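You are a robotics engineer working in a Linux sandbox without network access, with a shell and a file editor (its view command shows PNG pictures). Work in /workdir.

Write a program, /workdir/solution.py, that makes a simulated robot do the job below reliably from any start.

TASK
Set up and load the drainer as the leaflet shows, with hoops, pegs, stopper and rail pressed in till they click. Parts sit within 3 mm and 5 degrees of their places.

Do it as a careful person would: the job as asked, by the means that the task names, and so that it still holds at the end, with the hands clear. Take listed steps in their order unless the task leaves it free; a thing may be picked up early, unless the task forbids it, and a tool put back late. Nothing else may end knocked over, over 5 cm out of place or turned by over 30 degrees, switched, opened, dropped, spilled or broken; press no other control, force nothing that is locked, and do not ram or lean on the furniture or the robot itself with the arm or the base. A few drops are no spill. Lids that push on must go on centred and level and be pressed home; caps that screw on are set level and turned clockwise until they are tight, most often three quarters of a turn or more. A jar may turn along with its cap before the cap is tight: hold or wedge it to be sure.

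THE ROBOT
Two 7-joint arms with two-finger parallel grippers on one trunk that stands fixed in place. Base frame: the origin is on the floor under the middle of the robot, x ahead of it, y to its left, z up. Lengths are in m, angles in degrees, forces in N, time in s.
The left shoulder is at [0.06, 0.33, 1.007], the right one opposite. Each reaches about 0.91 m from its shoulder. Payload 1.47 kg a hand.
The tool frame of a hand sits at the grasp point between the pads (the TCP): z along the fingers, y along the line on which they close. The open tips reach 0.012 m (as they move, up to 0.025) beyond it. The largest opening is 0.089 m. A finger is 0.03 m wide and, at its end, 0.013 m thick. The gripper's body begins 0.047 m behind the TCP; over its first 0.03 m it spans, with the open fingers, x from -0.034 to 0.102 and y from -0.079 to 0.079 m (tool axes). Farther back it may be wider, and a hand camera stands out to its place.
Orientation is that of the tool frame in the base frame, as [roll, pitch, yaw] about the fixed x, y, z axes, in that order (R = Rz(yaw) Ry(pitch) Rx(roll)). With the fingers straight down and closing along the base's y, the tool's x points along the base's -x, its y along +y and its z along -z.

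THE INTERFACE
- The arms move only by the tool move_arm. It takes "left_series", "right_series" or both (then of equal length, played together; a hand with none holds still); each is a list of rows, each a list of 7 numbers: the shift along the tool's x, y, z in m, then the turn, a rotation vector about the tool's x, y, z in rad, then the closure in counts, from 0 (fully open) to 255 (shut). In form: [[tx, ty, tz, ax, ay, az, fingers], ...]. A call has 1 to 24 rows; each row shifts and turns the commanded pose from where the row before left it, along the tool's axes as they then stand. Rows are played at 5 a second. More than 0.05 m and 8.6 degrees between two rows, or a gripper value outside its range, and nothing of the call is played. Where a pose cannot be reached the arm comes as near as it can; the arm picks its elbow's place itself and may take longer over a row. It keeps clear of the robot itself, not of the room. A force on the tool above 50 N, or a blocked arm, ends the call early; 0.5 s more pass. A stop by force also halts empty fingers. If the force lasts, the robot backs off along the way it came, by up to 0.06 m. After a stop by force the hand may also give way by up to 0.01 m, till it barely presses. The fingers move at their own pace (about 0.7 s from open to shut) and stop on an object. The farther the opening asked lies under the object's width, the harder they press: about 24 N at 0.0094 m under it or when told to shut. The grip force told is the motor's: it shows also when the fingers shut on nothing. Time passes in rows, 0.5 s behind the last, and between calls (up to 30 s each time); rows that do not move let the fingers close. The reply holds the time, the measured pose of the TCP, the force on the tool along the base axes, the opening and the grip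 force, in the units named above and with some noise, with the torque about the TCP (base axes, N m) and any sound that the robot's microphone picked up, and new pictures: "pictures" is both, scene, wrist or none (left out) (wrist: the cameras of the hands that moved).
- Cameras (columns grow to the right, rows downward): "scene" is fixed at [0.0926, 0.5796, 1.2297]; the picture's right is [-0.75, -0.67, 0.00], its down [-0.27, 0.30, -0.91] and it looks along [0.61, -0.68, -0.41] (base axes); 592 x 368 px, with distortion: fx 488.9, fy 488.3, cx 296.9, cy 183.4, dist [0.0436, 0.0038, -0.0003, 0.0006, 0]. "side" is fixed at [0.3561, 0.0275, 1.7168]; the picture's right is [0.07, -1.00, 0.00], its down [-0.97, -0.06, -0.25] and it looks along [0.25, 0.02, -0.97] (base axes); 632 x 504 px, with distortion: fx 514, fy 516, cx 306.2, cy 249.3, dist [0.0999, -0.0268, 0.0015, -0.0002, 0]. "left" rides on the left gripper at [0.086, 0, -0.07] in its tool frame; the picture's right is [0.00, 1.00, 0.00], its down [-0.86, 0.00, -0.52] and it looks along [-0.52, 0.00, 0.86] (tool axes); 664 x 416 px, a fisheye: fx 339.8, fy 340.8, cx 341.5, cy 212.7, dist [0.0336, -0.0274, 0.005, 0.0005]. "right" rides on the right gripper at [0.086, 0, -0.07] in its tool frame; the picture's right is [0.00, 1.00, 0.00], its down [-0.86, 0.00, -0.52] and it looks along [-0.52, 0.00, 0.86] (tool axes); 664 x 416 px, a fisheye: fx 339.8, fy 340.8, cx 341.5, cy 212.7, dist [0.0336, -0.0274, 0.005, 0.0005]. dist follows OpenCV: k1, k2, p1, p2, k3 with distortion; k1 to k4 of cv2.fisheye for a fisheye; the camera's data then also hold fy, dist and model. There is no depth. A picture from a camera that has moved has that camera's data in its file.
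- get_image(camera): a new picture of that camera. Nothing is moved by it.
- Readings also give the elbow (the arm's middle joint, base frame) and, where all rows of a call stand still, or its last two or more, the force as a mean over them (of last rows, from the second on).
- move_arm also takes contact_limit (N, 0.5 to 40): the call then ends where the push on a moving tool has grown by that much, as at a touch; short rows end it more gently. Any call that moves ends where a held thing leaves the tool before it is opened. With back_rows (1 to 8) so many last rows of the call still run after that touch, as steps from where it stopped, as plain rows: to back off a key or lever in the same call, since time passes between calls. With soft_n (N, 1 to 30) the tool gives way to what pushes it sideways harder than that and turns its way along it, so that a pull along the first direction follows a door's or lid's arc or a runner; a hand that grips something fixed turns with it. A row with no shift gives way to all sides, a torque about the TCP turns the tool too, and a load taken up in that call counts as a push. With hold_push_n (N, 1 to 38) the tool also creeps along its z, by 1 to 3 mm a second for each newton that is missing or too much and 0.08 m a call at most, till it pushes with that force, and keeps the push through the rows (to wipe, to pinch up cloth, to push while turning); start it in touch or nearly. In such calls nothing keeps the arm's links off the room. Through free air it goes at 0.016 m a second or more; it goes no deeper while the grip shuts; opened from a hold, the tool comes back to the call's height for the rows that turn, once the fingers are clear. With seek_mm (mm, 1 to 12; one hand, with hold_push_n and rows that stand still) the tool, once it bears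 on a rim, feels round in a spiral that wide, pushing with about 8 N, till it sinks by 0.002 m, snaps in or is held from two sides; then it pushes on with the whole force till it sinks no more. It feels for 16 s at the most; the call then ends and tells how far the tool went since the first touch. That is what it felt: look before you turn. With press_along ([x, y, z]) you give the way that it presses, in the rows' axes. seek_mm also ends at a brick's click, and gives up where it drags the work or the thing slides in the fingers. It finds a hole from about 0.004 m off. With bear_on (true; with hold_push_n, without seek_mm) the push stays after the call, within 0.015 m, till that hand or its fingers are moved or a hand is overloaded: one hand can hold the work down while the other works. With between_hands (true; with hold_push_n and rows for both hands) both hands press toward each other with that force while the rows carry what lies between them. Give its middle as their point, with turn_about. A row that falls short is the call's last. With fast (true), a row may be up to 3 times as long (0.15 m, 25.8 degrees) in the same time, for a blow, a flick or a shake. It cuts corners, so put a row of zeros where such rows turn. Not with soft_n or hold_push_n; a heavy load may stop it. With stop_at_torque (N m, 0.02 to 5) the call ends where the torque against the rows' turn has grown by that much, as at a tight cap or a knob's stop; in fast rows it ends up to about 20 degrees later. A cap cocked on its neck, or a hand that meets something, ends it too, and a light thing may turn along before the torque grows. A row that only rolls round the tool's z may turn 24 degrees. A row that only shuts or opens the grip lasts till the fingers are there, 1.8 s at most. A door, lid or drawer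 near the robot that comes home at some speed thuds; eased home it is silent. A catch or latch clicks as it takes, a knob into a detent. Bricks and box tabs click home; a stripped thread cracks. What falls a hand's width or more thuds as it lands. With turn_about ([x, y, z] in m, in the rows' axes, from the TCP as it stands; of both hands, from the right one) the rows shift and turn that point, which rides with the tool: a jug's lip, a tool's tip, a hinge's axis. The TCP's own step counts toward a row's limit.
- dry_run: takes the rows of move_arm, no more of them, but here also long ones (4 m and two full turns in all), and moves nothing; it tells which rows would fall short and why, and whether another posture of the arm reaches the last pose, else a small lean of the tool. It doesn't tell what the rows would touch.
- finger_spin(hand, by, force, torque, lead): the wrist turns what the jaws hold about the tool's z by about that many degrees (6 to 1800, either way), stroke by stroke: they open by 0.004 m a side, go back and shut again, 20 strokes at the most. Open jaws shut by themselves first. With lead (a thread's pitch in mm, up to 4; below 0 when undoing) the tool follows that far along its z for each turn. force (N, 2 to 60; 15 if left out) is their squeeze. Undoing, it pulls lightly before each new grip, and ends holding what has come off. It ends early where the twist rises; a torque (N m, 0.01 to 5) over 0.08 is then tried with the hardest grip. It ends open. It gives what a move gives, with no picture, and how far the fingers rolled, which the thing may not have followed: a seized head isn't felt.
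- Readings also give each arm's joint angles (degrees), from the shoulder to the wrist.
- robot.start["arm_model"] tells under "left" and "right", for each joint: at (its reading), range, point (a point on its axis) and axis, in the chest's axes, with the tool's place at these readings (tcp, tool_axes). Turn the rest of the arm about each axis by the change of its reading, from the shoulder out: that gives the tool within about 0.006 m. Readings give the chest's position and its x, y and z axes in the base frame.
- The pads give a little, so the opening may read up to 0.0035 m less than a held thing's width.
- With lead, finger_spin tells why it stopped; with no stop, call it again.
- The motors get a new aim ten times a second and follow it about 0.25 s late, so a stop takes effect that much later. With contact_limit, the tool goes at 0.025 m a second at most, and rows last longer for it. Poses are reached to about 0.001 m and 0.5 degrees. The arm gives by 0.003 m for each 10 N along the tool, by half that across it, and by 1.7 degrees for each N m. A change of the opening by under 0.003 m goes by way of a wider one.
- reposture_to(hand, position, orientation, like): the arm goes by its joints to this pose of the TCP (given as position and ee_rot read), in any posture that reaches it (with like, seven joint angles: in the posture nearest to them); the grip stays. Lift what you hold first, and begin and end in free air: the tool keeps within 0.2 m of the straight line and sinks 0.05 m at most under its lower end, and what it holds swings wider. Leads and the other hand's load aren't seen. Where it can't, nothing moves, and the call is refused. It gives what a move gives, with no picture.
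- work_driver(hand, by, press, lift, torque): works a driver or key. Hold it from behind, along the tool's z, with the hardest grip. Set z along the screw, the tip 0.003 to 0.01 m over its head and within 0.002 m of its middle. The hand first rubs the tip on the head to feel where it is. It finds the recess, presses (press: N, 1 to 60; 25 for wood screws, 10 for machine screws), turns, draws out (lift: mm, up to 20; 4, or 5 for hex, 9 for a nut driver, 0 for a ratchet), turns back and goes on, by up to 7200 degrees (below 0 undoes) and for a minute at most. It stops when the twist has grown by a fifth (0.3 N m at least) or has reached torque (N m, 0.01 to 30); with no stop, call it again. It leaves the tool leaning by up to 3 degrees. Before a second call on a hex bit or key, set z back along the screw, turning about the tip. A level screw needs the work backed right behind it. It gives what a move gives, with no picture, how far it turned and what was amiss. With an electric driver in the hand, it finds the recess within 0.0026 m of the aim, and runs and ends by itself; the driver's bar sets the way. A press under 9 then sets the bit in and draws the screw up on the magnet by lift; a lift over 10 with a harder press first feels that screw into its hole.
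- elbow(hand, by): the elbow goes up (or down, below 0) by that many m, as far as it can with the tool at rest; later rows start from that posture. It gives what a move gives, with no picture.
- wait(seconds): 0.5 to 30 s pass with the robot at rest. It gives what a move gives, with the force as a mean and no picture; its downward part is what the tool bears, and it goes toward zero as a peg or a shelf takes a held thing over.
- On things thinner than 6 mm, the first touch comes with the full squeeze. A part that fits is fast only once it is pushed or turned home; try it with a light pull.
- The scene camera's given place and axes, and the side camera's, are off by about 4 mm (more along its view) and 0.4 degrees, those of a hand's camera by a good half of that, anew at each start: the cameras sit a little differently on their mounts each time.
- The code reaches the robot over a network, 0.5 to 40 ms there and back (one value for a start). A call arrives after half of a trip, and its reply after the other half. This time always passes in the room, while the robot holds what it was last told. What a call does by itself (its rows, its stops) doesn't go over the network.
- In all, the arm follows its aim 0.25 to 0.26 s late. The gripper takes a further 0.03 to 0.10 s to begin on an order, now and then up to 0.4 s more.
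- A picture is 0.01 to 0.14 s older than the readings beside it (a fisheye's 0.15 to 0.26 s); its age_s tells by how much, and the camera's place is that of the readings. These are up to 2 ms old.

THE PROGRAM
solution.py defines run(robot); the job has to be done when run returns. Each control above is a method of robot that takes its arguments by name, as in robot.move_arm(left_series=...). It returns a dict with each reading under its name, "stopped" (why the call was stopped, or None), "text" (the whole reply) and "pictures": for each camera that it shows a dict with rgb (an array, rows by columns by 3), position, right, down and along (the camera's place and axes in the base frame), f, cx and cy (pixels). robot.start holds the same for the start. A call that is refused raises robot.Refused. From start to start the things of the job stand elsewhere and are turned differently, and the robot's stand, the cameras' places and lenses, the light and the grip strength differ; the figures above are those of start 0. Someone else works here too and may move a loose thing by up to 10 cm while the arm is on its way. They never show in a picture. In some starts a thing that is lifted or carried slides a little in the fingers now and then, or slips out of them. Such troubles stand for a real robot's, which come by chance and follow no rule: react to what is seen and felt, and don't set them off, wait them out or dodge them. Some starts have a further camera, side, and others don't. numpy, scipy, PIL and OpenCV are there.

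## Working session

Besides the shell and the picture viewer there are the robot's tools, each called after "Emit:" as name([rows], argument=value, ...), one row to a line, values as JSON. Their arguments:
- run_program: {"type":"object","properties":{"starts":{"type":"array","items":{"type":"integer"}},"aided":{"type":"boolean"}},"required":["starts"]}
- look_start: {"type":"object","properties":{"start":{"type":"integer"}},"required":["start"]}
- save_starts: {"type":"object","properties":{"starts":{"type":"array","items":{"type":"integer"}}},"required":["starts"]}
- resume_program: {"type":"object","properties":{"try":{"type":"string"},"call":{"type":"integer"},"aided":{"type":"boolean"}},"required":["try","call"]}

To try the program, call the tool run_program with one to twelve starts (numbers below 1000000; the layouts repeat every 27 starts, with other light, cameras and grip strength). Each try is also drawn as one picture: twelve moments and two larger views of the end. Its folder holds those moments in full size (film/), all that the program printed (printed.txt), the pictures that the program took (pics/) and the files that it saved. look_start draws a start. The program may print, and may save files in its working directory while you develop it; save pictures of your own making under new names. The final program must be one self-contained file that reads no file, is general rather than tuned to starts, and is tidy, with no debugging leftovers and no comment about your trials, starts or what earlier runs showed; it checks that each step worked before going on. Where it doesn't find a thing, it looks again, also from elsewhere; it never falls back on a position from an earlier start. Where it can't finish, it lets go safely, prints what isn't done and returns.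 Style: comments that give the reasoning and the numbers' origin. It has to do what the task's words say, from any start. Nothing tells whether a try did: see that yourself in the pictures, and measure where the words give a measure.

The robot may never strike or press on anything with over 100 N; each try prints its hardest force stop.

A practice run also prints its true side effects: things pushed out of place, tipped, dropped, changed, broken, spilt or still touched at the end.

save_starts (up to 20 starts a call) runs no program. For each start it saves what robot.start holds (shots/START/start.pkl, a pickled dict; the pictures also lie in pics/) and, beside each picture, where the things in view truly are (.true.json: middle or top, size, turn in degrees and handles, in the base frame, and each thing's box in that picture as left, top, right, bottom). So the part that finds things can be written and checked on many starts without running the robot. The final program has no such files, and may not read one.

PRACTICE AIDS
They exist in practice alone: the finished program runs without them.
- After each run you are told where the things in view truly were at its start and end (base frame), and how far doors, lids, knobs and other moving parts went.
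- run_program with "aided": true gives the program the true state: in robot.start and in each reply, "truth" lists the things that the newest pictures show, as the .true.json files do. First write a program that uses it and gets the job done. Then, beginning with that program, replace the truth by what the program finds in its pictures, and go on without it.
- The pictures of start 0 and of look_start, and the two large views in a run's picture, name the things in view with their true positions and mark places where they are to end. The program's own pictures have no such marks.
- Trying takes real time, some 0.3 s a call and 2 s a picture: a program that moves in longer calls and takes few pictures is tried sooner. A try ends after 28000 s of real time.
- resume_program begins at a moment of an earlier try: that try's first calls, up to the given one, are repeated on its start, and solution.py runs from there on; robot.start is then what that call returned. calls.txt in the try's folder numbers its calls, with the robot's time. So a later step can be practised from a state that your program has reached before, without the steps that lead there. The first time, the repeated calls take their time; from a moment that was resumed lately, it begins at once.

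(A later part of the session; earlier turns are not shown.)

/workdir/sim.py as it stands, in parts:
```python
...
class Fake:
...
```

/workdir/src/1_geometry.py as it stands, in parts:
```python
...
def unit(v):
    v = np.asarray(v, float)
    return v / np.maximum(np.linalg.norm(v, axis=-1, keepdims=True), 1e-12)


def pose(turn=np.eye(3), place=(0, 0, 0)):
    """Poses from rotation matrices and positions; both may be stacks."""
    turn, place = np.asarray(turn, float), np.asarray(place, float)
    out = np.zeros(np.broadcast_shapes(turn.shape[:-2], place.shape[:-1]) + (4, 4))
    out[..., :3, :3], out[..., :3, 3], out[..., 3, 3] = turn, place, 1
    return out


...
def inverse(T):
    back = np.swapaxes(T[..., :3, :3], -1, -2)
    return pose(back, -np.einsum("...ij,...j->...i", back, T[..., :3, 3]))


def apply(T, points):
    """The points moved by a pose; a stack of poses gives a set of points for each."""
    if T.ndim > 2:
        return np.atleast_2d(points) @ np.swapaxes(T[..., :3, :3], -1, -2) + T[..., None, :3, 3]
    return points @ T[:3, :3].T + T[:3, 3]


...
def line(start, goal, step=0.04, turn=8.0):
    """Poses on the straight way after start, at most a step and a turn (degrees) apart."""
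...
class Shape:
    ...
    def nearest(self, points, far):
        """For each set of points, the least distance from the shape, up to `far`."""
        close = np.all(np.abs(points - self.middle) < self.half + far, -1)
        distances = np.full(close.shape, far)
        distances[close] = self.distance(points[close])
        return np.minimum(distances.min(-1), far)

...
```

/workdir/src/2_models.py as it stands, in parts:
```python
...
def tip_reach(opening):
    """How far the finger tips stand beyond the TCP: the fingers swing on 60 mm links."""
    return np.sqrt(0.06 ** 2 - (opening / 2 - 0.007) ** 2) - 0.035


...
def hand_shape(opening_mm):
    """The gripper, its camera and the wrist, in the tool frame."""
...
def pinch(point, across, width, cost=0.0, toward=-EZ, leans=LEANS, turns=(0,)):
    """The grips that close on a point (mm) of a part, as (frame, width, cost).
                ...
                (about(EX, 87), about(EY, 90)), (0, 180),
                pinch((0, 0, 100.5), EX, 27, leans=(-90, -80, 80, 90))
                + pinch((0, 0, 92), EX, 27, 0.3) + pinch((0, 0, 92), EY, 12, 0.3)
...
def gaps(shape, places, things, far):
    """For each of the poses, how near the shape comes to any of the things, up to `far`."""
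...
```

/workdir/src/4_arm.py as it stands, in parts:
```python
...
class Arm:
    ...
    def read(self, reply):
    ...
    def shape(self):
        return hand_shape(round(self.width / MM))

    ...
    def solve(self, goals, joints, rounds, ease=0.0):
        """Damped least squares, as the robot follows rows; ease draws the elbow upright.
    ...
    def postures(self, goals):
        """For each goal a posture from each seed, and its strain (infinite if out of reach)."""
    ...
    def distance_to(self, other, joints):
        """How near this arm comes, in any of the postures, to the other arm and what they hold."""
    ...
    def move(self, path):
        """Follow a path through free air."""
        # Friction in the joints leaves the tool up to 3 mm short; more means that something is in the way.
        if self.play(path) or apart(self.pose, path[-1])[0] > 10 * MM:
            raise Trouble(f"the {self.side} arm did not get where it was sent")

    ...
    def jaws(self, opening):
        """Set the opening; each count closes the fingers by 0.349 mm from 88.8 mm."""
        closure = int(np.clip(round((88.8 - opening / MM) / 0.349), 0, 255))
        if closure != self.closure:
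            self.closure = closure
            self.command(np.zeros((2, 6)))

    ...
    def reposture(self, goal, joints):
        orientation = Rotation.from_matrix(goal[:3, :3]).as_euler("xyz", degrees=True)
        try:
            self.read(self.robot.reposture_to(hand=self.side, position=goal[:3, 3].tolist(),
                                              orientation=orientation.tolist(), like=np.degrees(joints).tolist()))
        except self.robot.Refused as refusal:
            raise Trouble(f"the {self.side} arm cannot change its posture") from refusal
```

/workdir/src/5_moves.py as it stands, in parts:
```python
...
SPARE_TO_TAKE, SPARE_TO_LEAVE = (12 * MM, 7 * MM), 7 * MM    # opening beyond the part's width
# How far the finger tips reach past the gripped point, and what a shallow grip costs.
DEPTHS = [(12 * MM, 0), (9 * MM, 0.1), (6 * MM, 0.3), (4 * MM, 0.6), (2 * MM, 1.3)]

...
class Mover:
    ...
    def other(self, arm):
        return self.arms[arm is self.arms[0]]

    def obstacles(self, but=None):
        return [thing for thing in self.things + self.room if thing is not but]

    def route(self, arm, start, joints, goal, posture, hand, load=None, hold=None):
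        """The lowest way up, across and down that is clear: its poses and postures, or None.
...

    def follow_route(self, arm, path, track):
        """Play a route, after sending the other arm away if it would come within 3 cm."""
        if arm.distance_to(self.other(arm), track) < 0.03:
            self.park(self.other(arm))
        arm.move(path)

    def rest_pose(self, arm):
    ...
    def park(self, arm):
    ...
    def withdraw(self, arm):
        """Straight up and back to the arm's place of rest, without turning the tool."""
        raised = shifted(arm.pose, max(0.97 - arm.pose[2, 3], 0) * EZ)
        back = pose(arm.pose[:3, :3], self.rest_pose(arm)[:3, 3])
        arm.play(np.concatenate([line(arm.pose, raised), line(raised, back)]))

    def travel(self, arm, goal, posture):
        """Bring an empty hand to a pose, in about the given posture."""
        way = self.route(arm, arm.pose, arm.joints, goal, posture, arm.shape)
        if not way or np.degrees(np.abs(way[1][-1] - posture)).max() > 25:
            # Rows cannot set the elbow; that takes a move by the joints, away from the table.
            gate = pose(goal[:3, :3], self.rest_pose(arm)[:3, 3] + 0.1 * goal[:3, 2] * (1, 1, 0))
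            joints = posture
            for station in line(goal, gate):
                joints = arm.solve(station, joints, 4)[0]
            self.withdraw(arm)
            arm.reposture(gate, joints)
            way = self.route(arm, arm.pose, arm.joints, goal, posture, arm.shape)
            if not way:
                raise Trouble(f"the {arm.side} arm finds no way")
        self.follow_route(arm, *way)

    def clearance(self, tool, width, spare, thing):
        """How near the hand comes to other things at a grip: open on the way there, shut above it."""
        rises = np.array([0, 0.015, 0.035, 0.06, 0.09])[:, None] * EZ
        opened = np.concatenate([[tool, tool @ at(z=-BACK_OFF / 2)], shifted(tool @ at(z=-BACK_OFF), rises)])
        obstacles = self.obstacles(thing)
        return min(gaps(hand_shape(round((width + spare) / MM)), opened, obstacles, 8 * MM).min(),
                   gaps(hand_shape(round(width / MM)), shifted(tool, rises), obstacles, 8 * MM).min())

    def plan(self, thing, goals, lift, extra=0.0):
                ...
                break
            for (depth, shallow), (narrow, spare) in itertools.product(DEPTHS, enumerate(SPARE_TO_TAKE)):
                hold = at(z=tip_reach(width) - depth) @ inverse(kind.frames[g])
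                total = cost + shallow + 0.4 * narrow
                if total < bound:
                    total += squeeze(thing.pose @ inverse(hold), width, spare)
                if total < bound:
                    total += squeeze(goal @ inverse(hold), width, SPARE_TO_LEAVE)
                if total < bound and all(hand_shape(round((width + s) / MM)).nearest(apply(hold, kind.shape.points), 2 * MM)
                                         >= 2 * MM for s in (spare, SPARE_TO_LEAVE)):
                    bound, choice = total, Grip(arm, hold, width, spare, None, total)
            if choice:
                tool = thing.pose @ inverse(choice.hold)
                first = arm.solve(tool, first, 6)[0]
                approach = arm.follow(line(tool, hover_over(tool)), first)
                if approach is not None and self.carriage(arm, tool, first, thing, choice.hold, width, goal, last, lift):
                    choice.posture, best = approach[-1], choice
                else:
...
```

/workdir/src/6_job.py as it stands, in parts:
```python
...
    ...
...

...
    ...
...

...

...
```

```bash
        costs = 0.6 * strains + 2 * effort(postures, arm.joints) + 0.4      # 0.4: for moving at all
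        postures = np.vstack([arm.joints, postures[np.arange(len(tools)), costs.argmin(1)]])
        tools, costs = np.concatenate([[arm.pose], tools]), np.r_[0, costs.min(1)]
        rays = (tools @ arm.mount)[:, :3, 3] - target
        costs += (np.linalg.norm(rays, axis=1) / 0.3) ** 2
        for place in others:
            costs += 3 * (unit(rays) @ unit(place - target)) ** 4
        partner = self.other(arm)
        blockers = [(t.shape, t.pose) for t in self.things if t is not but]
        best = (np.inf, None, None)
        for i in np.argsort(costs):
            if costs[i] >= best[0]:
                break
            if partner.load and arm.distance_to(partner, postures[i]) < 0.05:
                continue
            if gaps(arm.shape, tools[i:i + 1], self.obstacles(), 0.04)[0] < 0.04:
                continue
            sight = Sight(arm, tools[i], [(arm.shape, tools[i]), (partner.shape, partner.pose)])
            total = costs[i] + 5 * (1 - sight.shows(points, blockers).mean())
            if total < best[0]:
                best = (total, tools[i], postures[i])
        return best

    def look(self, *arms):
        """A picture from each of the arms. A still row first: a picture is up to 0.26 s old."""
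        reply = self.robot.move_arm(pictures="wrist", **{a.side + "_series": [[0] * 6 + [a.closure]] for a in arms})
        for arm in self.arms:
            arm.read(reply)
        return [View(reply["pictures"][arm.side]["rgb"], arm, self.hands()) for arm in arms]
E
cat > src/6_job.py <<'E'


# ---------------------------------------------------------------- finding things

# Where the left camera stands, the point on the table that it looks at, and
# the heading of its picture's top; mirrored for the right. The headings differ
# so that an error in a camera's mount cannot pass for a shift of the base.
SURVEY = [((0.55, 0.10, 1.05), (0.66, 0.04), 170), ((0.60, 0.36, 1.06), (0.66, 0.28), 90),
          ((0.78, 0.26, 1.04), (0.72, 0.22), 30), ((0.75, 0.04, 1.05), (0.68, 0.02), -30)]
# Tall things first: once known, they explain what they hide and what looks like the others.
PARTS = [(SAUCERS, 2), (GLASSES, 2), (RAILS, 1), (HOOPS, 3), (CUPS, 1), (PEGS, 2), (DIVIDERS, 1), (STOPPERS, 1)]
GOOD_MATCH = 0.5            # a part in its true pose gets 0.6 to 0.9; its look-alikes seldom get 0.5


class Finder(Mover):
    """Finds the things, and keeps track of them."""

    def __init__(self, robot):
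        super().__init__(robot)
        self.board, self.holders = None, {}     # holders: thing -> what it has been put into

    def all_of(self, kind):
        return [thing for thing in self.things if thing.kind is kind]

    def survey(self):
        """Find the base, calibrate both cameras on it, then find the board and the parts."""
        start = [View(self.robot.start["pictures"][arm.side]["rgb"], arm, self.hands()) for arm in self.arms]
        views = []
        for shift in (0, -0.08):
            for arm, side in zip(self.arms, (1, -1)):
                for eye, target, heading in SURVEY:
                    camera = aimed(np.add(eye, (shift, 0, -shift)) * (1, side, 1),
                                   (target[0], target[1] * side, 0.75), heading * side)
                    tool = camera @ inverse(arm.mount)
                    postures, strains = arm.postures(tool)
                    self.travel(arm, tool, postures[np.argmin(strains + effort(postures, arm.joints))])
                    views += self.look(arm)
            if self.calibrate(start, views):
                break
        else:
            raise Trouble("the base and the parts board are nowhere to be seen")
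        corners = apply(self.board.pose, BOARD.corners)
        search = Search(views, corners.min(0) - 0.06, corners.max(0) + 0.06, 2 * MM)
        for kind, count in PARTS:
            self.identify(kind, count, search, kind.stances[:1], (0, -BOARD_THICKNESS))
        for kind, count in PARTS:
            for _ in range(count - len(self.all_of(kind))):
                self.identify(kind, 1, search, kind.stances, (0, -BOARD_THICKNESS)) or self.seek(kind)

    def calibrate(self, start, views):
        """The base is large and rich in edges, so it shows how the cameras really sit."""
        search, mounts = Search(views, (0.4, -0.6), (0.95, 0.6), 5 * MM), [arm.mount for arm in self.arms]
        for guess in search.guesses(TRAY, TRAY.stances, np.arange(0.70, 0.81, 0.01), 3):
            base = Thing(TRAY, guess)
            fit({base: doubt(6, (0.3, 0.3, 2))}, views, [], 14)
            for window in (12, 5):
                found = fit({base: doubt(3, (0.3, 0.3, 1))}, start + views, [], window, self.arms)
            if match(found) > 0.6:
                boards = [Thing(PARTS_BOARD, guess) for guess in
                          search.guesses(PARTS_BOARD, [UPRIGHT], [base.pose[2, 3]], 3)]
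                self.board = max(boards, key=lambda board: match(
                    fit({board: doubt((5, 5, 0.05), (0.01, 0.01, 1.5))}, views, [base], 14)))
                self.things, self.room = [base, self.board], [Thing(SURROUNDINGS, self.board.pose)]
                return True
            for arm, mount in zip(self.arms, mounts):
                arm.mount = mount
        return False

    def merit(self, thing, views, spread, window):
        """Fit a guess and tell how well edges and colour bear it out; 0 if they do not."""
        edges = match(fit({thing: spread}, views, self.things, window))
        colour = tint(thing, views, self.things)
        core = apply(thing.pose, thing.kind.core)
        taken = any(t.shape.nearest(apply(inverse(t.pose), core), MM) < -MM
                    or t.kind is thing.kind and np.linalg.norm(t.middle - thing.middle) < 10 * MM
                    for t in self.things)
        # A saucer's only colour is a thin blue rim.
        pale = colour < (0.12 if thing.kind is SAUCERS else 0.24)
        return 0 if taken or pale or edges < GOOD_MATCH else edges * np.sqrt(colour)

    def identify(self, kind, count, search, stances, heights):
        """Add up to count things of a kind to what is known; heights are in mm above the board."""
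        guesses = search.guesses(kind, stances, self.board.pose[2, 3] + np.array(heights) * MM, count + 5)
        things = [Thing(kind, guess) for guess in guesses]
        merits = [self.merit(thing, search.views, doubt(3, 3), 8) for thing in things]
        if not any(merits):
            # It may lie askew, over an edge or on another thing: tip the best guesses all ways.
            for guess, heading in itertools.product(guesses[:2], range(0, 360, 60)):
                top = apply(guess, kind.shape.middle) + kind.shape.radius / 2 * EZ
                things.append(Thing(kind, at(*top) @ about(about(EZ, heading)[:3, 0], 11) @ at(*-top) @ guess))
                fit({things[-1]: doubt(6, 7)}, search.views, self.things, 14)
                merits.append(self.merit(things[-1], search.views, doubt(2, 3), 6))
        added = []
        for i in np.argsort(merits)[::-1]:
            if merits[i] and len(added) < count and self.merit(things[i], search.views, doubt(1, 1), 4):
                added.append(things[i])
                self.things.append(things[i])
        return added

    def look_round(self, spot, count=3):
        """Pictures of a spot on the table from different sides, by the hands that are free."""
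        points = spot + lattice((-0.07, 0, 0.07), (-0.07, 0, 0.07), (0,))
        points[:, 2] = self.board.pose[2, 3] + 0.03
        views = []
        for _ in range(count):
            others = [view.camera[:3, 3] for view in views]
            choices = {arm: self.vantage(arm, points, None, others) for arm in self.arms if not arm.load}
            arm = min(choices, key=lambda a: choices[a][0])
            if np.isfinite(choices[arm][0]):
                self.travel(arm, *choices[arm][1:])
                views += self.look(arm)
        return views

    def seek(self, kind, near=None):
        """Look for a thing: where it was last, then all along the board. Gives it, or None."""
        spots = list(apply(self.board.pose, lattice((0.27, 0, -0.27), (0.06, -0.08), (0,))))
        if near is not None:
            spots = [near] + sorted(spots, key=lambda spot: np.linalg.norm(spot - near))
        for spot in spots:
            views = self.look_round(spot)
            search = Search(views, spot - 0.15, spot + 0.15, 2 * MM)
            for thing in self.identify(kind, 1, search, kind.stances, (-BOARD_THICKNESS, 0, FLOOR)):
                return thing
        return None

    def put(self, thing, place):
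        """Give a thing a new pose; what it holds goes along."""
        for part in [part for part, holder in self.holders.items() if holder is thing]:
            self.put(part, place @ inverse(thing.pose) @ part.pose)
        thing.pose = place

    def confirm(self, thing, views, spreads):
        """Refit a thing, with growing doubt, till the views bear it out; tells whether they do."""
        first = thing.pose
        for spread, window in spreads:
            good = match(fit({thing: spread}, views, self.things, window)) > GOOD_MATCH
            place, thing.pose = thing.pose, first
            if good:
                self.put(thing, place)
                return True
        return False

    def still_there(self, thing, views):
        """Whether a thing rests about where it is thought to. It keeps its height and tilt."""
        return self.confirm(thing, views, [(doubt((1.5, 1.5, 0.5), (0.7, 0.7, 1.5)), 10),
                                           (doubt((5, 5, 1.5), (3, 3, 6)), 24)])

    def find_again(self, thing):
        """Look for a thing that is not where it should be."""
        parts = [part for part in self.holders if part is not thing and self.root(part) is thing]
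        self.things = [t for t in self.things if t is not thing and t not in parts]
        self.holders.pop(thing, None)
        found = self.seek(thing.kind, thing.middle)
        if found:
            self.put(thing, found.pose)
            self.things[self.things.index(found)] = thing
            self.things += parts

    def root(self, thing):
        return self.root(self.holders[thing]) if thing in self.holders else thing

    def audit(self, views, but):
        """Make sure that no loose thing in full view has been moved by someone else."""
        for thing in list(self.things):
            if thing in (but, self.board) or thing in self.holders:
                continue
            found = traces([thing], views, self.things)
            if sum(t.weight.sum() for t in found) > 10 and match(found) < 0.25 and not self.still_there(thing, views):
                self.find_again(thing)
                raise Trouble(f"the {thing.kind.name} was not where it had been")


# ---------------------------------------------------------------- the job

class Step:
    """One part to be put in its place.

    place is its pose in the frame of its holder. entry lists the offsets (mm)
    by which it gets there: at the first it is measured, well clear of
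    everything, and from the last it goes straight down. within (mm) is how
    closely it must be aimed.
    """

    def __init__(self, kind, holder, place, entry, within, clicks=False):
        self.kind, self.holder, self.place, self.clicks = kind, holder, place, clicks
        self.entry, self.within = np.array(entry) * MM, within * MM
        self.part = None


def socket(kind, spot, depth):
    return Step(kind, TRAY, at(*np.array([*spot, FLOOR]) * MM), [(0, 0, depth + 16), (0, 0, depth + 3)], 0.6, True)


def leaflet():
    """The leaflet's steps 2 to 9; step 1 is the base as it stands."""
    return ([socket(HOOPS, slot, 12) for slot in HOOP_SLOTS]
            + [socket(PEGS, spot, 12) for spot in PEG_SOCKETS]
            + [socket(STOPPERS, DRAIN, 8), socket(RAILS, RAIL_SLOT, 12)]
            # The hook lies on the top bar, the cup's wall 1.5 mm from the bars. The cup
            # comes down well away from them and moves over once its foot is past.
            + [Step(CUPS, RAILS, at(-19.7 * MM, 0, 27 * MM), [(-15, 0, 30), (-6, 0, 18), (-1, 0, 16)], 0.8),
               Step(DIVIDERS, CUPS, at(-6.5 * MM, 0, 3 * MM), [(0, 0, 100), (0, 0, 86)], 0.3)]
            # A saucer stands on the two ledges, its back 1.7 mm from a hoop. The one farther
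            # from the pegs goes first, as the hand leans toward the pegs.
            + [Step(SAUCERS, TRAY, at((x - 7.3) * MM, 0, 81.4 * MM) @ about(EY, 90), [(0, 0, 82), (0, 0, 68)], 0.7)
               for x in (-95, -65)]
            + [Step(GLASSES, TRAY, at(*np.array([*spot, FLOOR]) * MM), [(0, 0, 75), (0, 0, 18)], 0.7)
               for spot in PEG_SOCKETS])


class Job(Finder):
    """Carries out the leaflet."""

    def __init__(self, robot):
        super().__init__(robot)
        self.steps = leaflet()

    def holder_of(self, step):
        holders = self.all_of(step.holder) or [self.seek(step.holder)]
        if not holders[0]:
            raise Trouble(f"the {step.holder.name} is nowhere to be seen")
        return holders[0]

    def goal_of(self, step):
        """The part's goal, and the offsets of its entry, in the base frame."""
        holder = self.holder_of(step).pose
        if step.holder is RAILS:
            # The rail looks the same either way round; the cup hangs on the side of the pegs.
            holder = min(holder @ RAILS.twins, key=lambda twin: apart(twin, self.all_of(TRAY)[0].pose)[1])
        return holder @ step.place, step.entry @ holder[:3, :3].T

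    def fetch(self, thing, grip):
        """Look at the thing once more from close by, then grip it."""
        arm, planned = grip.arm, thing.pose
        self.travel(arm, hover_over(thing.pose @ inverse(grip.hold)), grip.posture)
        arm.jaws(grip.width + grip.spare)
        views = self.look(arm)
        if not self.still_there(thing, views):
            arm.jaws(1)
            self.find_again(thing)
            raise Trouble(f"the {thing.kind.name} was not where it had been")
        self.audit(views, thing)
        tool = thing.pose @ inverse(grip.hold)
        if thing.misfit(planned)[0] > 4 * MM or thing.misfit(planned)[1] > 6:
            raise Trouble(f"the {thing.kind.name} has shifted")
        touched = arm.feel(tool @ at(z=-BACK_OFF)) or arm.feel(tool @ at(z=-4 * MM)) or arm.steady(tool, 0.8 * MM)
        if touched and apart(arm.pose, tool)[0] > 2.5 * MM:
            self.leave(arm)
            raise Trouble(f"the hand met something on its way to the {thing.kind.name}")
        arm.jaws(0)
        # The pads give, so the opening may read up to 3.5 mm under the part's width.
        if not max(grip.width - 4 * MM, 1.2 * MM) < arm.width < grip.width + 3 * MM:
            arm.jaws(grip.width + grip.spare)
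            self.leave(arm)
            raise Trouble(f"the fingers did not close well on the {thing.kind.name}")
        self.holders.pop(thing, None)
        arm.take(thing, grip.hold)

    def leave(self, arm):
        back = arm.pose @ at(z=-BACK_OFF)
        arm.move(np.concatenate([line(arm.pose, back, 9 * MM), line(back, shifted(back, RISE * EZ), 0.025)]))

    def watch(self, arm):
        """Bring the other arm to where its camera sees what this one holds; gives the arms that look."""
        thing, observer = arm.load, self.other(arm)
        points = apply(thing.pose, thing.shape.points[::len(thing.shape.points) // 60])
        cost, tool, posture = self.vantage(observer, points, thing, [(arm.pose @ arm.mount)[:3, 3]])
        if np.isinf(cost):
            return [arm]
        if apart(observer.pose, tool)[0] > MM:
            self.travel(observer, tool, posture)
        return [arm, observer]

    def measure(self, arm, step, lookers):
        """Find the held thing in the fingers, and its holder; gives how far the thing had slid."""
        thing, holder, views = arm.load, self.holder_of(step), self.look(*lookers)
        believed, axes = thing.pose, arm.pose[:3, :3]
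        lever = thing.middle - apply(arm.pose, 0.015 * EZ)
        # The pads fix it along the line on which they close, but it can slide and turn between them.
        if not self.confirm(thing, views, [(doubt((2, 0.4, 2), (1, 2, 1), axes, lever), 10),
                                           (doubt((6, 0.8, 6), (3, 8, 3), axes, lever), 30)]):
            raise Trouble(f"the {thing.kind.name} cannot be made out in the hand")
        arm.hold = inverse(arm.pose) @ thing.pose
        if holder is not self.board and not self.still_there(holder, views):
            raise Trouble(f"the {holder.kind.name} is not where it had been")
        return np.linalg.norm(apply(thing.pose, thing.shape.corners) - apply(believed, thing.shape.corners), axis=1).max()

    def height_left(self, arm, step):
        return arm.load.pose[2, 3] - self.goal_of(step)[0][2, 3]

    def lower(self, arm, step, aside):
        """Aim the held thing and let it down till it bears; tells whether it got to its seat."""
        goal, entry = self.goal_of(step)
        final = shifted(arm.load.twin_of(goal) @ inverse(arm.hold), aside)
        for offset in entry[1:]:
            if arm.feel(shifted(final, offset + 2 * MM * EZ)):
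                return False
        if arm.steady(shifted(final, entry[-1]), step.within):
            return False
        # Short rows where it enters and where it lands, for the arm stops 0.25 s late.
        heights = entry[-1][2] - np.r_[np.arange(2, 15, 2), np.arange(19, 120, 5)] * MM
        heights = np.r_[heights[heights > 5 * MM], np.arange(4, -9, -2) * MM]
        arm.play(shifted(final, heights[:, None] * EZ), contact_limit=3)
        return self.height_left(arm, step) < 3.5 * MM

    def press(self, arm, seated):
        """Press the held part home; tells whether it clicked. It takes 8 to 10 N."""
        if seated and "snap" not in arm.heard:
            arm.play(line(arm.pose, shifted(arm.pose, -0.022 * EZ), 3 * MM), contact_limit=13)
        if "snap" not in arm.heard:
            arm.command(np.zeros((5, 6)), hold_push_n=20, seek_mm=3, press_along=(-arm.pose[2, :3]).tolist())
        return "snap" in arm.heard

    def deliver(self, arm, step):
        """Carry the held thing to its place, set it down and let go; gives the arms that saw it."""
        goal, entry = self.goal_of(step)
        self.carry(arm, goal @ step.kind.twins, entry[0])
        lookers, arm.heard = self.watch(arm), ""
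        for aside in (0, 0, 0.7, -0.7, 1.4, -1.4):
            self.measure(arm, step, lookers)
            above = shifted(arm.pose, 0)
            seated = self.lower(arm, step, aside * MM * self.goal_of(step)[0][:3, 1])
            if self.press(arm, seated) if step.clicks else seated:
                break
            arm.move(line(arm.pose, shifted(arm.pose, (above - arm.pose)[2, 3] * EZ), 0.01))
            arm.move(line(arm.pose, above, 0.01))
        else:
            raise Trouble(f"the {step.kind.name} will not go into its place")
        arm.let_go(arm.width + SPARE_TO_LEAVE)
        self.leave(arm)
        return lookers

    def check(self, thing, step, views):
        """Measure a part in its place against the task's 3 mm and 5 degrees."""
        holder = self.holder_of(step)
        self.still_there(holder, views)
        if not self.confirm(thing, views, [(doubt(1.5, 2), 10), (doubt(5, 6), 24)]):
            self.find_again(thing)
        distance, angle = thing.misfit(self.goal_of(step)[0])
        if thing not in self.things or distance > 3 * MM or angle > 5:
            raise Trouble(f"the {thing.kind.name} is {distance / MM:.1f} mm and {angle:.0f} degrees off its place")
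        self.holders[thing], step.part = holder, thing
        print(f"{thing.kind.name}: in place, {distance / MM:.1f} mm and {angle:.1f} degrees off")

    def free_places(self, kind, stances, count):
        """Poses in which a thing can rest on the board with the most room round it."""
        spots = self.board.pose @ pose(place=lattice(np.arange(-0.26, 0.27, 0.02), np.arange(-0.08, 0.03, 0.02), (0,)))
        others = [t for t in self.things if t.kind is not kind or t in self.holders]
        points = np.vstack([apply(t.pose, t.shape.points) for t in others])
        points = points[points[:, 2] > self.board.pose[2, 3] + 3 * MM]
        room = np.array([np.linalg.norm(points[:, :2] - spot[:2, 3], axis=1).min() for spot in spots])
        places = []
        for _ in range(count):
            spot = spots[np.argmax(room)]
            room[apart(spots, spot)[0] < 0.08] = 0
            places += [spot @ about(EZ, heading) @ stance for stance in stances for heading in range(0, 360, 30)]
        return np.array(places)

    def resting_step(self, kind, place):
        return Step(kind, PARTS_BOARD, inverse(self.board.pose) @ place, [(0, 0, 22), (0, 0, 8)], 1.5)

    def do(self, step):
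        """One try at a step."""
        goal, entry = self.goal_of(step)
        loose = [t for t in self.all_of(step.kind) if t not in self.holders] or [self.seek(step.kind)]
        if not loose[0]:
            raise Trouble(f"no {step.kind.name} is to be seen")
        plans = {thing: self.plan(thing, goal @ step.kind.twins, entry[0]) for thing in loose}
        plans = {thing: grip for thing, grip in plans.items() if grip}
        if not plans:
            return self.turn_round(loose[0], step)
        thing = min(plans, key=lambda t: plans[t].cost)
        self.fetch(thing, plans[thing])
        lookers = self.deliver(plans[thing].arm, step)
        self.check(thing, step, self.look(*lookers))

    def turn_round(self, thing, step):
        """No single grip serves both ends: lay the thing down so that one does."""
        goal, entry = self.goal_of(step)
        places, lies = self.free_places(thing.kind, thing.kind.stances[:2], 2), thing.pose
        extra = np.full(len(places), np.inf)
        for i, place in enumerate(places):
            thing.pose = place
            if gaps(thing.shape, shifted(place, 5 * MM * EZ)[None], self.obstacles(thing), 4 * MM)[0] >= 4 * MM:
                onward = self.plan(thing, goal @ step.kind.twins, entry[0])
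                extra[i] = onward.cost if onward else np.inf
        thing.pose = lies
        grip = self.plan(thing, places, 0.022 * EZ, extra)
        if not grip:
            raise Trouble(f"no grip on the {thing.kind.name} is within reach")
        self.fetch(thing, grip)
        self.lay_down(grip.arm, places[extra < extra.min() + 2])

    def lay_down(self, arm, places):
        thing = arm.load
        step = self.resting_step(thing.kind, self.carry(arm, places, 0.022 * EZ))
        self.lower(arm, step, 0)
        arm.let_go(arm.width + SPARE_TO_LEAVE)
        self.leave(arm)

    def recover(self):
        """Get both hands empty and clear, and find what they have lost."""
        for arm in self.arms:
            thing = arm.load
            if thing and arm.width < arm.gripped - 2.5 * MM:
                arm.let_go(1)
                arm.play(line(arm.pose, shifted(arm.pose, 0.05 * EZ)))
                self.find_again(thing)
            elif thing:
                self.lay_down(arm, self.free_places(thing.kind, thing.kind.stances[:2], 3))

    def work(self):
        self.survey()
        for step in self.steps:
            for _ in range(6):
                try:
                    self.recover()
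                    self.do(step)
                except Trouble as trouble:
                    print(f"{step.kind.name}: {trouble}")
                if step.part:
                    break
            else:
                return

    def finish(self):
        self.recover()
        for arm in self.arms:
            self.park(arm)


def run(robot):
    job = Job(robot)
    for stage in (job.work, job.finish):
        try:
            stage()
        except Trouble as trouble:
            print(trouble)
    undone = [step.kind.name for step in job.steps if not step.part]
    print("Not done: " + ", ".join(undone) if undone else "The drainer is set up and loaded.")
E
cat > sim.py <<'E'
"""Kinematic stand-in for the robot: checks that plans exist and how long they take."""
from dev import *
import json
np.set_printoptions(precision=2,suppress=True,linewidth=200)
def layout(s):
    T=[]
    for f in glob.glob(f'/workdir/shots/{s}/pics/*.true.json'):
        d=json.load(open(f)); T+=d if isinstance(d,list) else d['things']
    S=true_things(T)
    if not any(t.kind is PARTS_BOARD for t in S):
        y=[t for t in S if t.kind is RAILS][0].c[1]+0.185; b=Thing(PARTS_BOARD,at(0.656,y,0.752)@about(EZ,-90)); S.append(b)
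    b=[t for t in S if t.kind is PARTS_BOARD][0]; b.pose=at(*b.pose[:2,3],0.752)@about(EZ,-90)
    return S
class Fake:
    class Refused(Exception): pass
    def __init__(s,n):
        s.start=pickle.load(open(f'/workdir/shots/{n}/start.pkl','rb')); s.k={h:Arm(s,h) for h in('left','right')}; s.t=0; s.rep=0; s.job=None; s.worst=1
        for a in s.k.values(): a.pose=a.forward(a.joints)[0]
    def reply(s,stop=None,text=''):
        r=dict(stopped=stop,text=text,pictures=s.start['pictures'])
        for h,a in s.k.items():
            r[h+'_position']=a.pose[:3,3]; r[h+'_ee_rot']=Rotation.from_matrix(a.pose[:3,:3]).as_euler('xyz',degrees=True); r[h+'_joint angles']=np.degrees(a.joints); r[h+'_gripper_width']=a.width
        return r
    def move_arm(s,pictures=None,contact_limit=None,**kw):
        text=''; stop=None
        for h,a in s.k.items():
            rows=kw.get(h+'_series')
            if rows is None: continue
            assert len(rows)<=24
            for r in rows:
                assert np.linalg.norm(r[:3])<=0.05 and np.degrees(np.linalg.norm(r[3:6]))<=8.6,r
                if contact_limit==13: text='heard: snap'; break
                if contact_limit==3 and s.left(h)<0.0005: stop='touch'; break
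                a.pose=a.pose@pose(spin(r[3:6]),r[:3]); a.joints,ok=a.solve(a.pose,a.joints,5); s.t+=0.2
                if not ok or (a.joints<a.limits[:,0]).any() or (a.joints>a.limits[:,1]).any(): print('   !! short',h,np.degrees(a.joints))
                s.z=getattr(s,'z',0)+r[2]
                A=s.job.arms[h=='right']
                if A.load: A.load.pose=a.pose@A.hold
                s.worst=min(s.worst,a.distance_to(s.k['left' if h=='right' else 'right'],a.joints))
            a.width=s.w if r[6]==255 else 0.0888-0.000349*r[6]
        s.t+=0.5
        return s.reply(stop,text)
    def left(s,h): A=s.job.arms[h=='right']; return s.job.height_left(A,s.job.cur)
    def reposture_to(s,hand,position,orientation,like):
        a=s.k[hand]; a.pose=pose(Rotation.from_euler('xyz',orientation,degrees=True).as_matrix(),position); a.joints,ok=a.solve(a.pose,np.radians(like),20); s.t+=5; s.rep+=1
        if not ok or np.isinf(a.strain(a.joints)): print('   !! reposture',np.degrees(a.joints),ok)
        return s.reply()
class SJ(Job):
    def calibrate(s,a,b):
        s.things=layout(s.n); s.board=s.all_of(PARTS_BOARD)[0]; s.room=[Thing(SURROUNDINGS,s.board.pose)]; return True
    def identify(s,*a): return [1]
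    def confirm(s,*a): return True
    def audit(s,*a): pass
    def lower(s,arm,step,aside): s.cur=step; return Job.lower(s,arm,step,aside)
    def fetch(s,thing,grip):
        s.robot.w=grip.width; Job.fetch(s,thing,grip); a=grip.arm
        s.note='%s %s cost %.1f w%.0f+%.0f tool z%s x%s q%s'%(thing.kind.name,a.side,grip.cost,grip.width*1e3,grip.spare*1e3,a.pose[:3,2],a.pose[:3,0],np.degrees(a.joints).round().astype(int))
    def measure(s,arm,step,lookers):
        o=lookers[-1]; ray=(o.pose@o.mount)[:3,3]-arm.load.middle
        if V: print('  ',s.note,'-> z',arm.pose[:3,2],'x',arm.pose[:3,0],np.degrees(arm.joints).round().astype(int),'obs',len(lookers),ray,'t%.0f'%s.robot.t,'rep',s.robot.rep)
        s.costs.append(s.note.split()[0][:3]+s.note.split()[1][0].upper()+s.note.split()[3]+('' if len(lookers)==2 else '!'))
    def check(s,thing,step,views): s.holders[thing],step.part=s.holder_of(step),thing
if __name__=='__main__':
    V=len(sys.argv)==2
    for n in map(int,sys.argv[1:]):
        t0=time.time(); r=Fake(n); j=SJ(r); r.job=j; j.n=n; j.costs=[]
        try: j.work(); j.finish()
        except Trouble as e: print('TROUBLE',e)
        print(n,'done',sum(bool(s.part) for s in j.steps),'t %.0f rep %d cpu %.0f arms %.3f'%(r.t,r.rep,time.time()-t0,r.worst),*j.costs,flush=True)
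E
export OMP_NUM_THREADS=1 OPENBLAS_NUM_THREADS=1; timeout 500 python3 sim.py 0
```

```text
   !! reposture [   2.29  -15.38  -15.13  116.98   -0.61   89.8  -202.46] True
TROUBLE the left arm finds no way
0 done 0 t 7 rep 1 cpu 0 arms 0.152
```

```bash
cd /workdir && python3 - <<'E'
p='src/5_moves.py'; s=open(p).read()
a=s.index("            # Rows cannot set the elbow"); b=s.index("            way = self.route(arm, arm.pose, arm.joints, goal, posture, arm.shape)\n            if not way:")
s=s[:a]+'''            # Rows cannot set the elbow; that takes a move by the joints, away from the table.
            outward = unit((goal[:3, 3] - arm.pivots[0]) * (1, 1, 0))
            gate, joints = pose(goal[:3, :3], arm.pivots[0] + 0.48 * outward + 0.04 * EZ), posture
            for station in line(goal, gate):
                joints = arm.solve(station, joints, 4)[0]
            self.withdraw(arm)
            self.make_way(arm, np.linspace(arm.joints, joints, 20))
            arm.reposture(gate, joints)
'''+s[b:]
s=s.replace('''    def follow_route(self, arm, path, track):
        """Play a route, after sending the other arm away if it would come within 3 cm."""
        if arm.distance_to(self.other(arm), track) < 0.03:
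            self.park(self.other(arm))
        arm.move(path)
''','''    def make_way(self, arm, track):
        """Send the other arm away if this one would come within 3 cm of it."""
        if arm.distance_to(self.other(arm), track) < 0.03 and not self.other(arm).load:
            self.park(self.other(arm))

    def follow_route(self, arm, path, track):
        self.make_way(arm, track)
        arm.move(path)
''')
open(p,'w').write(s)
p='src/6_job.py'; s=open(p).read()
a=s.index("SURVEY = ["); b=s.index("# Tall things first")
s=s[:a]+'''SURVEY = [((0.53, 0.10, 1.05), (0.66, 0.04), -140), ((0.75, 0.04, 1.05), (0.68, 0.02), -60),
          ((0.79, 0.27, 1.04), (0.72, 0.23), 0), ((0.60, 0.38, 1.06), (0.65, 0.28), 60)]
'''+s[b:]
open(p,'w').write(s)
E
export OMP_NUM_THREADS=1 OPENBLAS_NUM_THREADS=1; timeout 500 python3 sim.py 0
```

```text
hoop: the fingers did not close well on the hoop
hoop: the fingers did not close well on the hoop
hoop: the fingers did not close well on the hoop
hoop: the fingers did not close well on the hoop
hoop: the fingers did not close well on the hoop
hoop: the fingers did not close well on the hoop
0 done 0 t 134 rep 4 cpu 15 arms 0.146
```

```bash
cd /workdir && python3 - <<'E'
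p='src/4_arm.py'; s=open(p).read()
s=s.replace('''        """Set the opening; each count closes the fingers by 0.349 mm from 88.8 mm."""
        closure = int(np.clip(round((88.8 - opening / MM) / 0.349), 0, 255))''','''        """Set the opening; the counts are evenly spread over the 89 mm."""
        closure = max(round(255 * (1 - opening / 0.0889)), 0)''')
open(p,'w').write(s)
E
export OMP_NUM_THREADS=1 OPENBLAS_NUM_THREADS=1; timeout 500 python3 sim.py 0
```

```text
(no output)
```

```bash
cd /workdir && export OMP_NUM_THREADS=1 OPENBLAS_NUM_THREADS=1; timeout -s INT 60 python3 -u sim.py 0 2>&1 | cut -c1-250 | tail -32
```

```text
   hoop left cost 0.1 w12+12 tool z[ 0.17 -0.   -0.98] x[0.98 0.   0.17] q[ 33  26   1 107 -10  39  41] -> z [ 0.17 -0.   -0.98] x [0.98 0.   0.17] [21 39 -1 80 -4 52 23] obs 2 [-0.1  -0.49  0.23] t74 rep 4
   hoop left cost 0.7 w50+12 tool z[ 0.   -0.17 -0.98] x[ 0.   -0.98  0.17] q[  7  27  20 109   0  42 -65] -> z [-0.   -0.17 -0.98] x [-0.   -0.98  0.17] [  9  49  17  65  -4  64 -69] obs 2 [-0.13 -0.23  0.18] t105 rep 5
   hoop left cost 0.9 w50+12 tool z[-0.   -0.17 -0.98] x[ 0.   -0.98  0.17] q[  2  24  21 113   2  41 -71] -> z [ 0.   -0.17 -0.98] x [ 0.   -0.98  0.17] [ 11  52  18  59  -6  66 -66] obs 2 [-0.13 -0.23  0.18] t142 rep 7
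   peg left cost 0.3 w14+12 tool z[ 0.17 -0.3  -0.94] x[ 0.47 -0.81  0.34] q[ 23  34  16 104  -2  24 -23] -> z [ 0.3  -0.17 -0.94] x [ 0.81 -0.47  0.34] [25 51  3 68 -1 41 -3] obs 2 [-0.25 -0.41  0.32] t167 rep 7
   peg left cost 0.1 w14+12 tool z[ 0.15 -0.09 -0.98] x[ 0.85 -0.49  0.17] q[ 34  32   3 102  -4  36   9] -> z [ 0.15 -0.09 -0.98] x [ 0.85 -0.49  0.17] [28 44  3 76 -2 50  1] obs 2 [-0.18 -0.41  0.32] t187 rep 7
   stopper right cost 0.6 w18+12 tool z[ 0. -0. -1.] x[0.5  0.87 0.  ] q[  6  28  -5 110   4  42 -62] -> z [ 0.  0. -1.] x [-0.  1.  0.] [ 20  42   4  81  -3  57 -65] obs 2 [-0.16  0.5   0.34] t215 rep 7
   rail right cost 0.0 w5+12 tool z[ 0.17 -0.   -0.98] x[0.98 0.   0.17] q[ 23  37 -13  86   7  49   9] -> z [ 0.17 -0.   -0.98] x [0.98 0.   0.17] [ 27  40 -12  74   6  57  15] obs 2 [-0.23  0.54  0.29] t236 rep 7
   cup right cost 1.0 w57+12 tool z[-0.05  0.17 -0.98] x[-0.29  0.94  0.17] q[  -4   46    8   71    4   66 -108] -> z [ 0.17 -0.   -0.98] x [0.98 0.   0.17] [ 29  43 -11  69   5  59  19] obs 2 [-0.23  0.51  0.28] t263 rep 7
Traceback (most recent call last):
  File "/workdir/sim.py", line 67, in <module>
    try: j.work(); j.finish()
         ~~~~~~^^
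  File "sol", line 1581, in work
  File "sol", line 1534, in do
  File "sol", line 1548, in turn_round
  File "sol", line 1073, in plan
  File "sol", line 1060, in squeeze
  File "sol", line 1034, in clearance
  File "sol", line 426, in gaps
  File "sol", line 199, in nearest
KeyboardInterrupt
```

```bash
cd /workdir && wc -l src/*.py && export OMP_NUM_THREADS=1 OPENBLAS_NUM_THREADS=1; cat > t8.py <<'E'
from sim import *
def assembled(n,upto):
    r=Fake(n); j=SJ(r); r.job=j; j.n=n; j.costs=[]; j.calibrate(0,0)
    for st in j.steps[:upto]:
        th=[t for t in j.all_of(st.kind) if t not in j.holders][0]; th.pose=j.goal_of(st)[0]; j.holders[th]=j.holder_of(st); st.part=th
    return j
if __name__=='__main__':
    j=assembled(0,8); st=j.steps[8]; th=j.all_of(DIVIDERS)[0]; goal,entry=j.goal_of(st); k=DIVIDERS
    for g in range(len(k.frames)):
        if not (g<8 or abs(k.frames[g][2,2])<0.4 and g<58): continue
        for gl in goal@k.twins:
            for d in (0.004,0.002):
                hold=at(z=tip_reach(k.widths[g])-d)@inverse(k.frames[g]); a=th.pose@inverse(hold); b=gl@inverse(hold)
                if a[2,2]>-0.5 or b[0,2]<0: continue
                print(g,d,a[:3,2],b[:3,2],b[:3,0],'%.1f %.1f'%(j.clearance(a,k.widths[g],0.012,th)*1e3,j.clearance(b,k.widths[g],0.007,th)*1e3),[(A.postures(a)[1].min().round(1),A.postures(b)[1].min().round(1)) for A in j.arms], {t.kind.name:round(gaps(hand_shape(34),b[None],[t],0.008)[0]*1e3,1) for t in j.obstacles(th) if gaps(hand_shape(34),b[None],[t],0.008)[0]<0.008})
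E
python3 t8.py | sed 's/np.float64//g'
```

```text
  231 src/1_geometry.py
  196 src/2_models.py
  285 src/3_vision.py
  190 src/4_arm.py
  261 src/5_moves.py
  440 src/6_job.py
 1603 total
0 0.004 [ 0.02 -0.05 -1.  ] [ 1.  0. -0.] [-0. -0. -1.] 0.7 -4.5 [((inf), (0.7)), ((0.0), (1.2))] {'cup': (1.8), 'rail': (-4.5)}
0 0.002 [ 0.02 -0.05 -1.  ] [ 1.  0. -0.] [-0. -0. -1.] 0.6 -4.5 [((inf), (0.7)), ((0.0), (1.2))] {'cup': (1.8), 'rail': (-4.5)}
1 0.004 [-0.05  0.11 -0.99] [ 0.98  0.   -0.17] [-0.17 -0.   -0.98] 0.9 1.3 [((inf), (0.6)), ((0.0), (1.1))] {'cup': (1.3), 'rail': (2.7)}
1 0.002 [-0.05  0.11 -0.99] [ 0.98  0.   -0.17] [-0.17 -0.   -0.98] 2.9 1.7 [((inf), (0.6)), ((0.0), (1.1))] {'cup': (1.8), 'rail': (2.7)}
6 0.004 [-0.05  0.11 -0.99] [ 0.98  0.   -0.17] [0.17 0.   0.98] 0.9 1.3 [((inf), (0.7)), ((0.0), (0.2))] {'cup': (1.3), 'rail': (2.7)}
6 0.002 [-0.05  0.11 -0.99] [ 0.98  0.   -0.17] [0.17 0.   0.98] 2.9 1.7 [((inf), (0.7)), ((0.0), (0.2))] {'cup': (1.8), 'rail': (2.7)}
7 0.004 [ 0.02 -0.05 -1.  ] [ 1.  0. -0.] [0. 0. 1.] 0.7 -4.5 [((inf), (1.1)), ((0.0), (0.6))] {'cup': (1.8), 'rail': (-4.5)}
7 0.002 [ 0.02 -0.05 -1.  ] [ 1.  0. -0.] [0. 0. 1.] 0.6 -4.5 [((inf), (1.1)), ((0.0), (0.6))] {'cup': (1.8), 'rail': (-4.5)}
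11 0.004 [ 0.13 -0.28 -0.95] [0.97 0.   0.26] [ 0.26  0.   -0.97] -13.5 -15.9 [((0.3), (inf)), ((0.0), (inf))] {'base': (-12.8), 'cup': (-5.6), 'stopper': (-9.9), 'rail': (-7.9), 'board': (-5.0), 'room': (5.0)}
11 0.002 [ 0.13 -0.28 -0.95] [0.97 0.   0.26] [ 0.26  0.   -0.97] -13.5 -15.9 [((0.3), (inf)), ((0.0), (inf))] {'base': (-11.6), 'cup': (-5.6), 'stopper': (-9.6), 'rail': (-7.9), 'board': (-4.5), 'room': (4.5)}
12 0.004 [ 0.02 -0.05 -1.  ] [ 1.  0. -0.] [-0. -0. -1.] -3.9 -11.4 [((inf), (0.7)), ((0.0), (1.2))] {'base': (5.0), 'cup': (-3.7), 'rail': (-7.9)}
12 0.002 [ 0.02 -0.05 -1.  ] [ 1.  0. -0.] [-0. -0. -1.] -3.9 -11.3 [((inf), (0.7)), ((0.0), (1.2))] {'base': (5.0), 'cup': (-3.7), 'rail': (-7.9)}
13 0.004 [-0.05  0.11 -0.99] [ 0.98  0.   -0.17] [-0.17 -0.   -0.98] 0.4 -5.7 [((inf), (0.6)), ((0.0), (1.1))] {'cup': (-3.0), 'rail': (-5.7)}
13 0.002 [-0.05  0.11 -0.99] [ 0.98  0.   -0.17] [-0.17 -0.   -0.98] 2.4 -5.5 [((inf), (0.6)), ((0.0), (1.1))] {'cup': (-3.0), 'rail': (-5.5)}
14 0.004 [-0.12  0.26 -0.96] [ 0.94  0.   -0.34] [-0.34 -0.   -0.94] -2.0 -3.0 [((inf), (0.5)), ((0.0), (0.9))] {'cup': (-3.0), 'rail': (-0.5)}
14 0.002 [-0.12  0.26 -0.96] [ 0.94  0.   -0.34] [-0.34 -0.   -0.94] -0.1 -3.0 [((inf), (0.5)), ((0.0), (0.9))] {'cup': (-3.0), 'rail': (-0.5)}
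51 0.004 [-0.12  0.26 -0.96] [ 0.94  0.   -0.34] [0.34 0.   0.94] -2.0 -3.0 [((inf), (0.5)), ((0.0), (0.1))] {'cup': (-3.0), 'rail': (-0.5)}
51 0.002 [-0.12  0.26 -0.96] [ 0.94  0.   -0.34] [0.34 0.   0.94] -0.1 -3.0 [((inf), (0.5)), ((0.0), (0.1))] {'cup': (-3.0), 'rail': (-0.5)}
52 0.004 [-0.05  0.11 -0.99] [ 0.98  0.   -0.17] [0.17 0.   0.98] 0.4 -5.7 [((inf), (0.7)), ((0.0), (0.2))] {'cup': (-3.0), 'rail': (-5.7)}
52 0.002 [-0.05  0.11 -0.99] [ 0.98  0.   -0.17] [0.17 0.   0.98] 2.4 -5.5 [((inf), (0.7)), ((0.0), (0.2))] {'cup': (-3.0), 'rail': (-5.5)}
53 0.004 [ 0.02 -0.05 -1.  ] [ 1.  0. -0.] [0. 0. 1.] -3.9 -11.4 [((inf), (1.1)), ((0.0), (0.6))] {'cup': (-3.7), 'rail': (-7.9)}
53 0.002 [ 0.02 -0.05 -1.  ] [ 1.  0. -0.] [0. 0. 1.] -3.9 -11.3 [((inf), (1.1)), ((0.0), (0.6))] {'cup': (-3.7), 'rail': (-7.9)}
54 0.004 [ 0.13 -0.28 -0.95] [0.97 0.   0.26] [-0.26 -0.    0.97] -13.5 -11.4 [((0.0), (inf)), ((0.0), (inf))] {'cup': (-5.6), 'rail': (-7.9)}
54 0.002 [ 0.13 -0.28 -0.95] [0.97 0.   0.26] [-0.26 -0.    0.97] -13.5 -11.4 [((0.0), (inf)), ((0.0), (inf))] {'cup': (-5.6), 'rail': (-7.9)}
```

```bash
cd /workdir && python3 - <<'E'
p='src/5_moves.py'; s=open(p).read()
s=s.replace("(4 * MM, 0.6), (2 * MM, 1.3)]","(4 * MM, 0.6), (3 * MM, 0.9), (2 * MM, 1.4)]")
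s=s.replace('''                if total < bound and all(hand_shape(round((width + s) / MM)).nearest(apply(hold, kind.shape.points), 2 * MM)
                                         >= 2 * MM for s in (spare, SPARE_TO_LEAVE)):''','''                if total < bound and all(hand_shape(round((width + s) / MM)).nearest(apply(hold, kind.shape.points), MM)
                                         >= MM for s in (spare, SPARE_TO_LEAVE)):''')
open(p,'w').write(s)
p='src/2_models.py'; s=open(p).read()
s=s.replace("pinch((0, 0, 100.5), EX, 27, leans=(-90, -80, 80, 90))","pinch((0, 0, 101.5), EX, 27, leans=(-85, -80, 80, 85))")
open(p,'w').write(s)
E
export OMP_NUM_THREADS=1 OPENBLAS_NUM_THREADS=1; timeout -s INT 100 python3 -u sim.py 0 2>&1 | cut -c1-250 | tail -12
```

```text
Traceback (most recent call last):
  File "/workdir/sim.py", line 67, in <module>
    try: j.work(); j.finish()
         ~~~~~~^^
  File "sol", line 1581, in work
  File "sol", line 1531, in do
  File "sol", line 1073, in plan
  File "sol", line 1060, in squeeze
  File "sol", line 1033, in clearance
  File "sol", line 426, in gaps
  File "sol", line 199, in nearest
KeyboardInterrupt
```

```bash
cd /workdir && export OMP_NUM_THREADS=1 OPENBLAS_NUM_THREADS=1; timeout -s INT 100 python3 -u -m cProfile -s cumtime sim.py 0 2>&1 | cut -c1-230 | grep -v "^  File" | head -50 | tail -43
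```

```text
   cup right cost 1.0 w57+12 tool z[-0.05  0.17 -0.98] x[-0.29  0.94  0.17] q[  -4   46    8   71    4   66 -108] -> z [ 0.17 -0.   -0.98] x [0.98 0.   0.17] [ 29  43 -11  69   5  59  19] obs 2 [-0.23  0.51  0.28] t263 rep 7
   divider right cost 6.3 w27+12 tool z[-0.05  0.11 -0.99] x[-0.42  0.9   0.12] q[   5   35    8  101    3   46 -105] -> z [ 0.98  0.   -0.17] x [-0.17  0.   -0.98] [  28   18   -2  114 -137   38  -31] obs 2 [0.   0.08 0.31] t295 
   saucer left cost 0.1 w5+12 tool z[ 0.25  0.29 -0.93] x[0.97 0.   0.26] q[ 21  35  -4  87 -24  51  35] -> z [ 0.25  0.3  -0.92] x [0.97 0.   0.26] [ 30  38  -2  66 -23  73  37] obs 2 [-0.22 -0.51  0.22] t335 rep 8
   saucer left cost 0.3 w5+12 tool z[ 0.25  0.29 -0.93] x[0.97 0.   0.26] q[ 16  32  -5  93 -23  47  30] -> z [ 0.48  0.3  -0.83] x [0.87 0.   0.5 ] [ 35  29  -3  85 -36  56  56] obs 2 [ 0.13 -0.23  0.18] t368 rep 9
         13565141 function calls (13550112 primitive calls) in 99.889 seconds

   Ordered by: cumulative time

   ncalls  tottime  percall  cumtime  percall filename:lineno(function)
    379/1    0.009    0.000   99.893   99.893 {built-in method builtins.exec}
        1    0.000    0.000   99.893   99.893 sim.py:1(<module>)
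        1    0.007    0.007   97.962   97.962 sol:1575(work)
       12    0.026    0.002   96.046    8.004 sol:1525(do)
       17    0.276    0.016   78.097    4.594 sol:1036(plan)
     6040    4.974    0.001   64.438    0.011 sol:417(gaps)
     2871    0.205    0.000   63.404    0.022 sol:1028(clearance)
     7771    0.092    0.000   63.301    0.008 sol:1056(squeeze)
    79605    9.773    0.000   36.070    0.000 sol:197(nearest)
     2699    3.069    0.001   25.891    0.010 sol:769(solve)
    79648    5.144    0.000   17.669    0.000 sol:192(distance)
      102    0.034    0.000   15.220    0.149 sol:794(postures)
       11    0.001    0.000   13.355    1.214 sol:1477(deliver)
    21015    2.844    0.000   12.420    0.001 sol:760(forward)
   179868    9.664    0.000   11.430    0.000 sol:63(apply)
   567672   10.928    0.000   10.928    0.000 {method 'reduce' of 'numpy.ufunc' objects}
    79927   10.454    0.000   10.454    0.000 {method 'reduceat' of 'numpy.ufunc' objects}
   162301    2.462    0.000    9.627    0.000 sol:58(inverse)
   239492    0.317    0.000    8.775    0.000 einsumfunc.py:1057(einsum)
   239492    8.458    0.000    8.458    0.000 {built-in method numpy._core._multiarray_umath.c_einsum}
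   127088    0.434    0.000    7.928    0.000 fromnumeric.py:2589(all)
   142907    0.829    0.000    7.745    0.000 fromnumeric.py:89(_wrapreduction_any_all)
       11    0.001    0.000    7.643    0.695 sol:1426(watch)
       11    0.022    0.002    6.726    0.611 sol:1122(vantage)
       79    0.016    0.000    6.632    0.084 sol:952(route)
      209    0.072    0.000    6.270    0.030 sim.py:24(move_arm)
    15374    2.464    0.000    6.231    0.000 sol:48(spin_of)
   211157    2.755    0.000    6.141    0.000 sol:29(pose)
      179    0.004    0.000    6.063    0.034 sol:839(command)
    63045    0.310    0.000    5.857    0.000 sol:766(<genexpr>)
      143    0.006    0.000    5.729    0.040 sol:848(play)
      262    0.001    0.000    5.669    0.022 {built-in method builtins.any}
      289    0.002    0.000    5.667    0.020 sol:856(<genexpr>)
       44    0.002    0.000    5.440    0.124 sol:1089(carriage)
```

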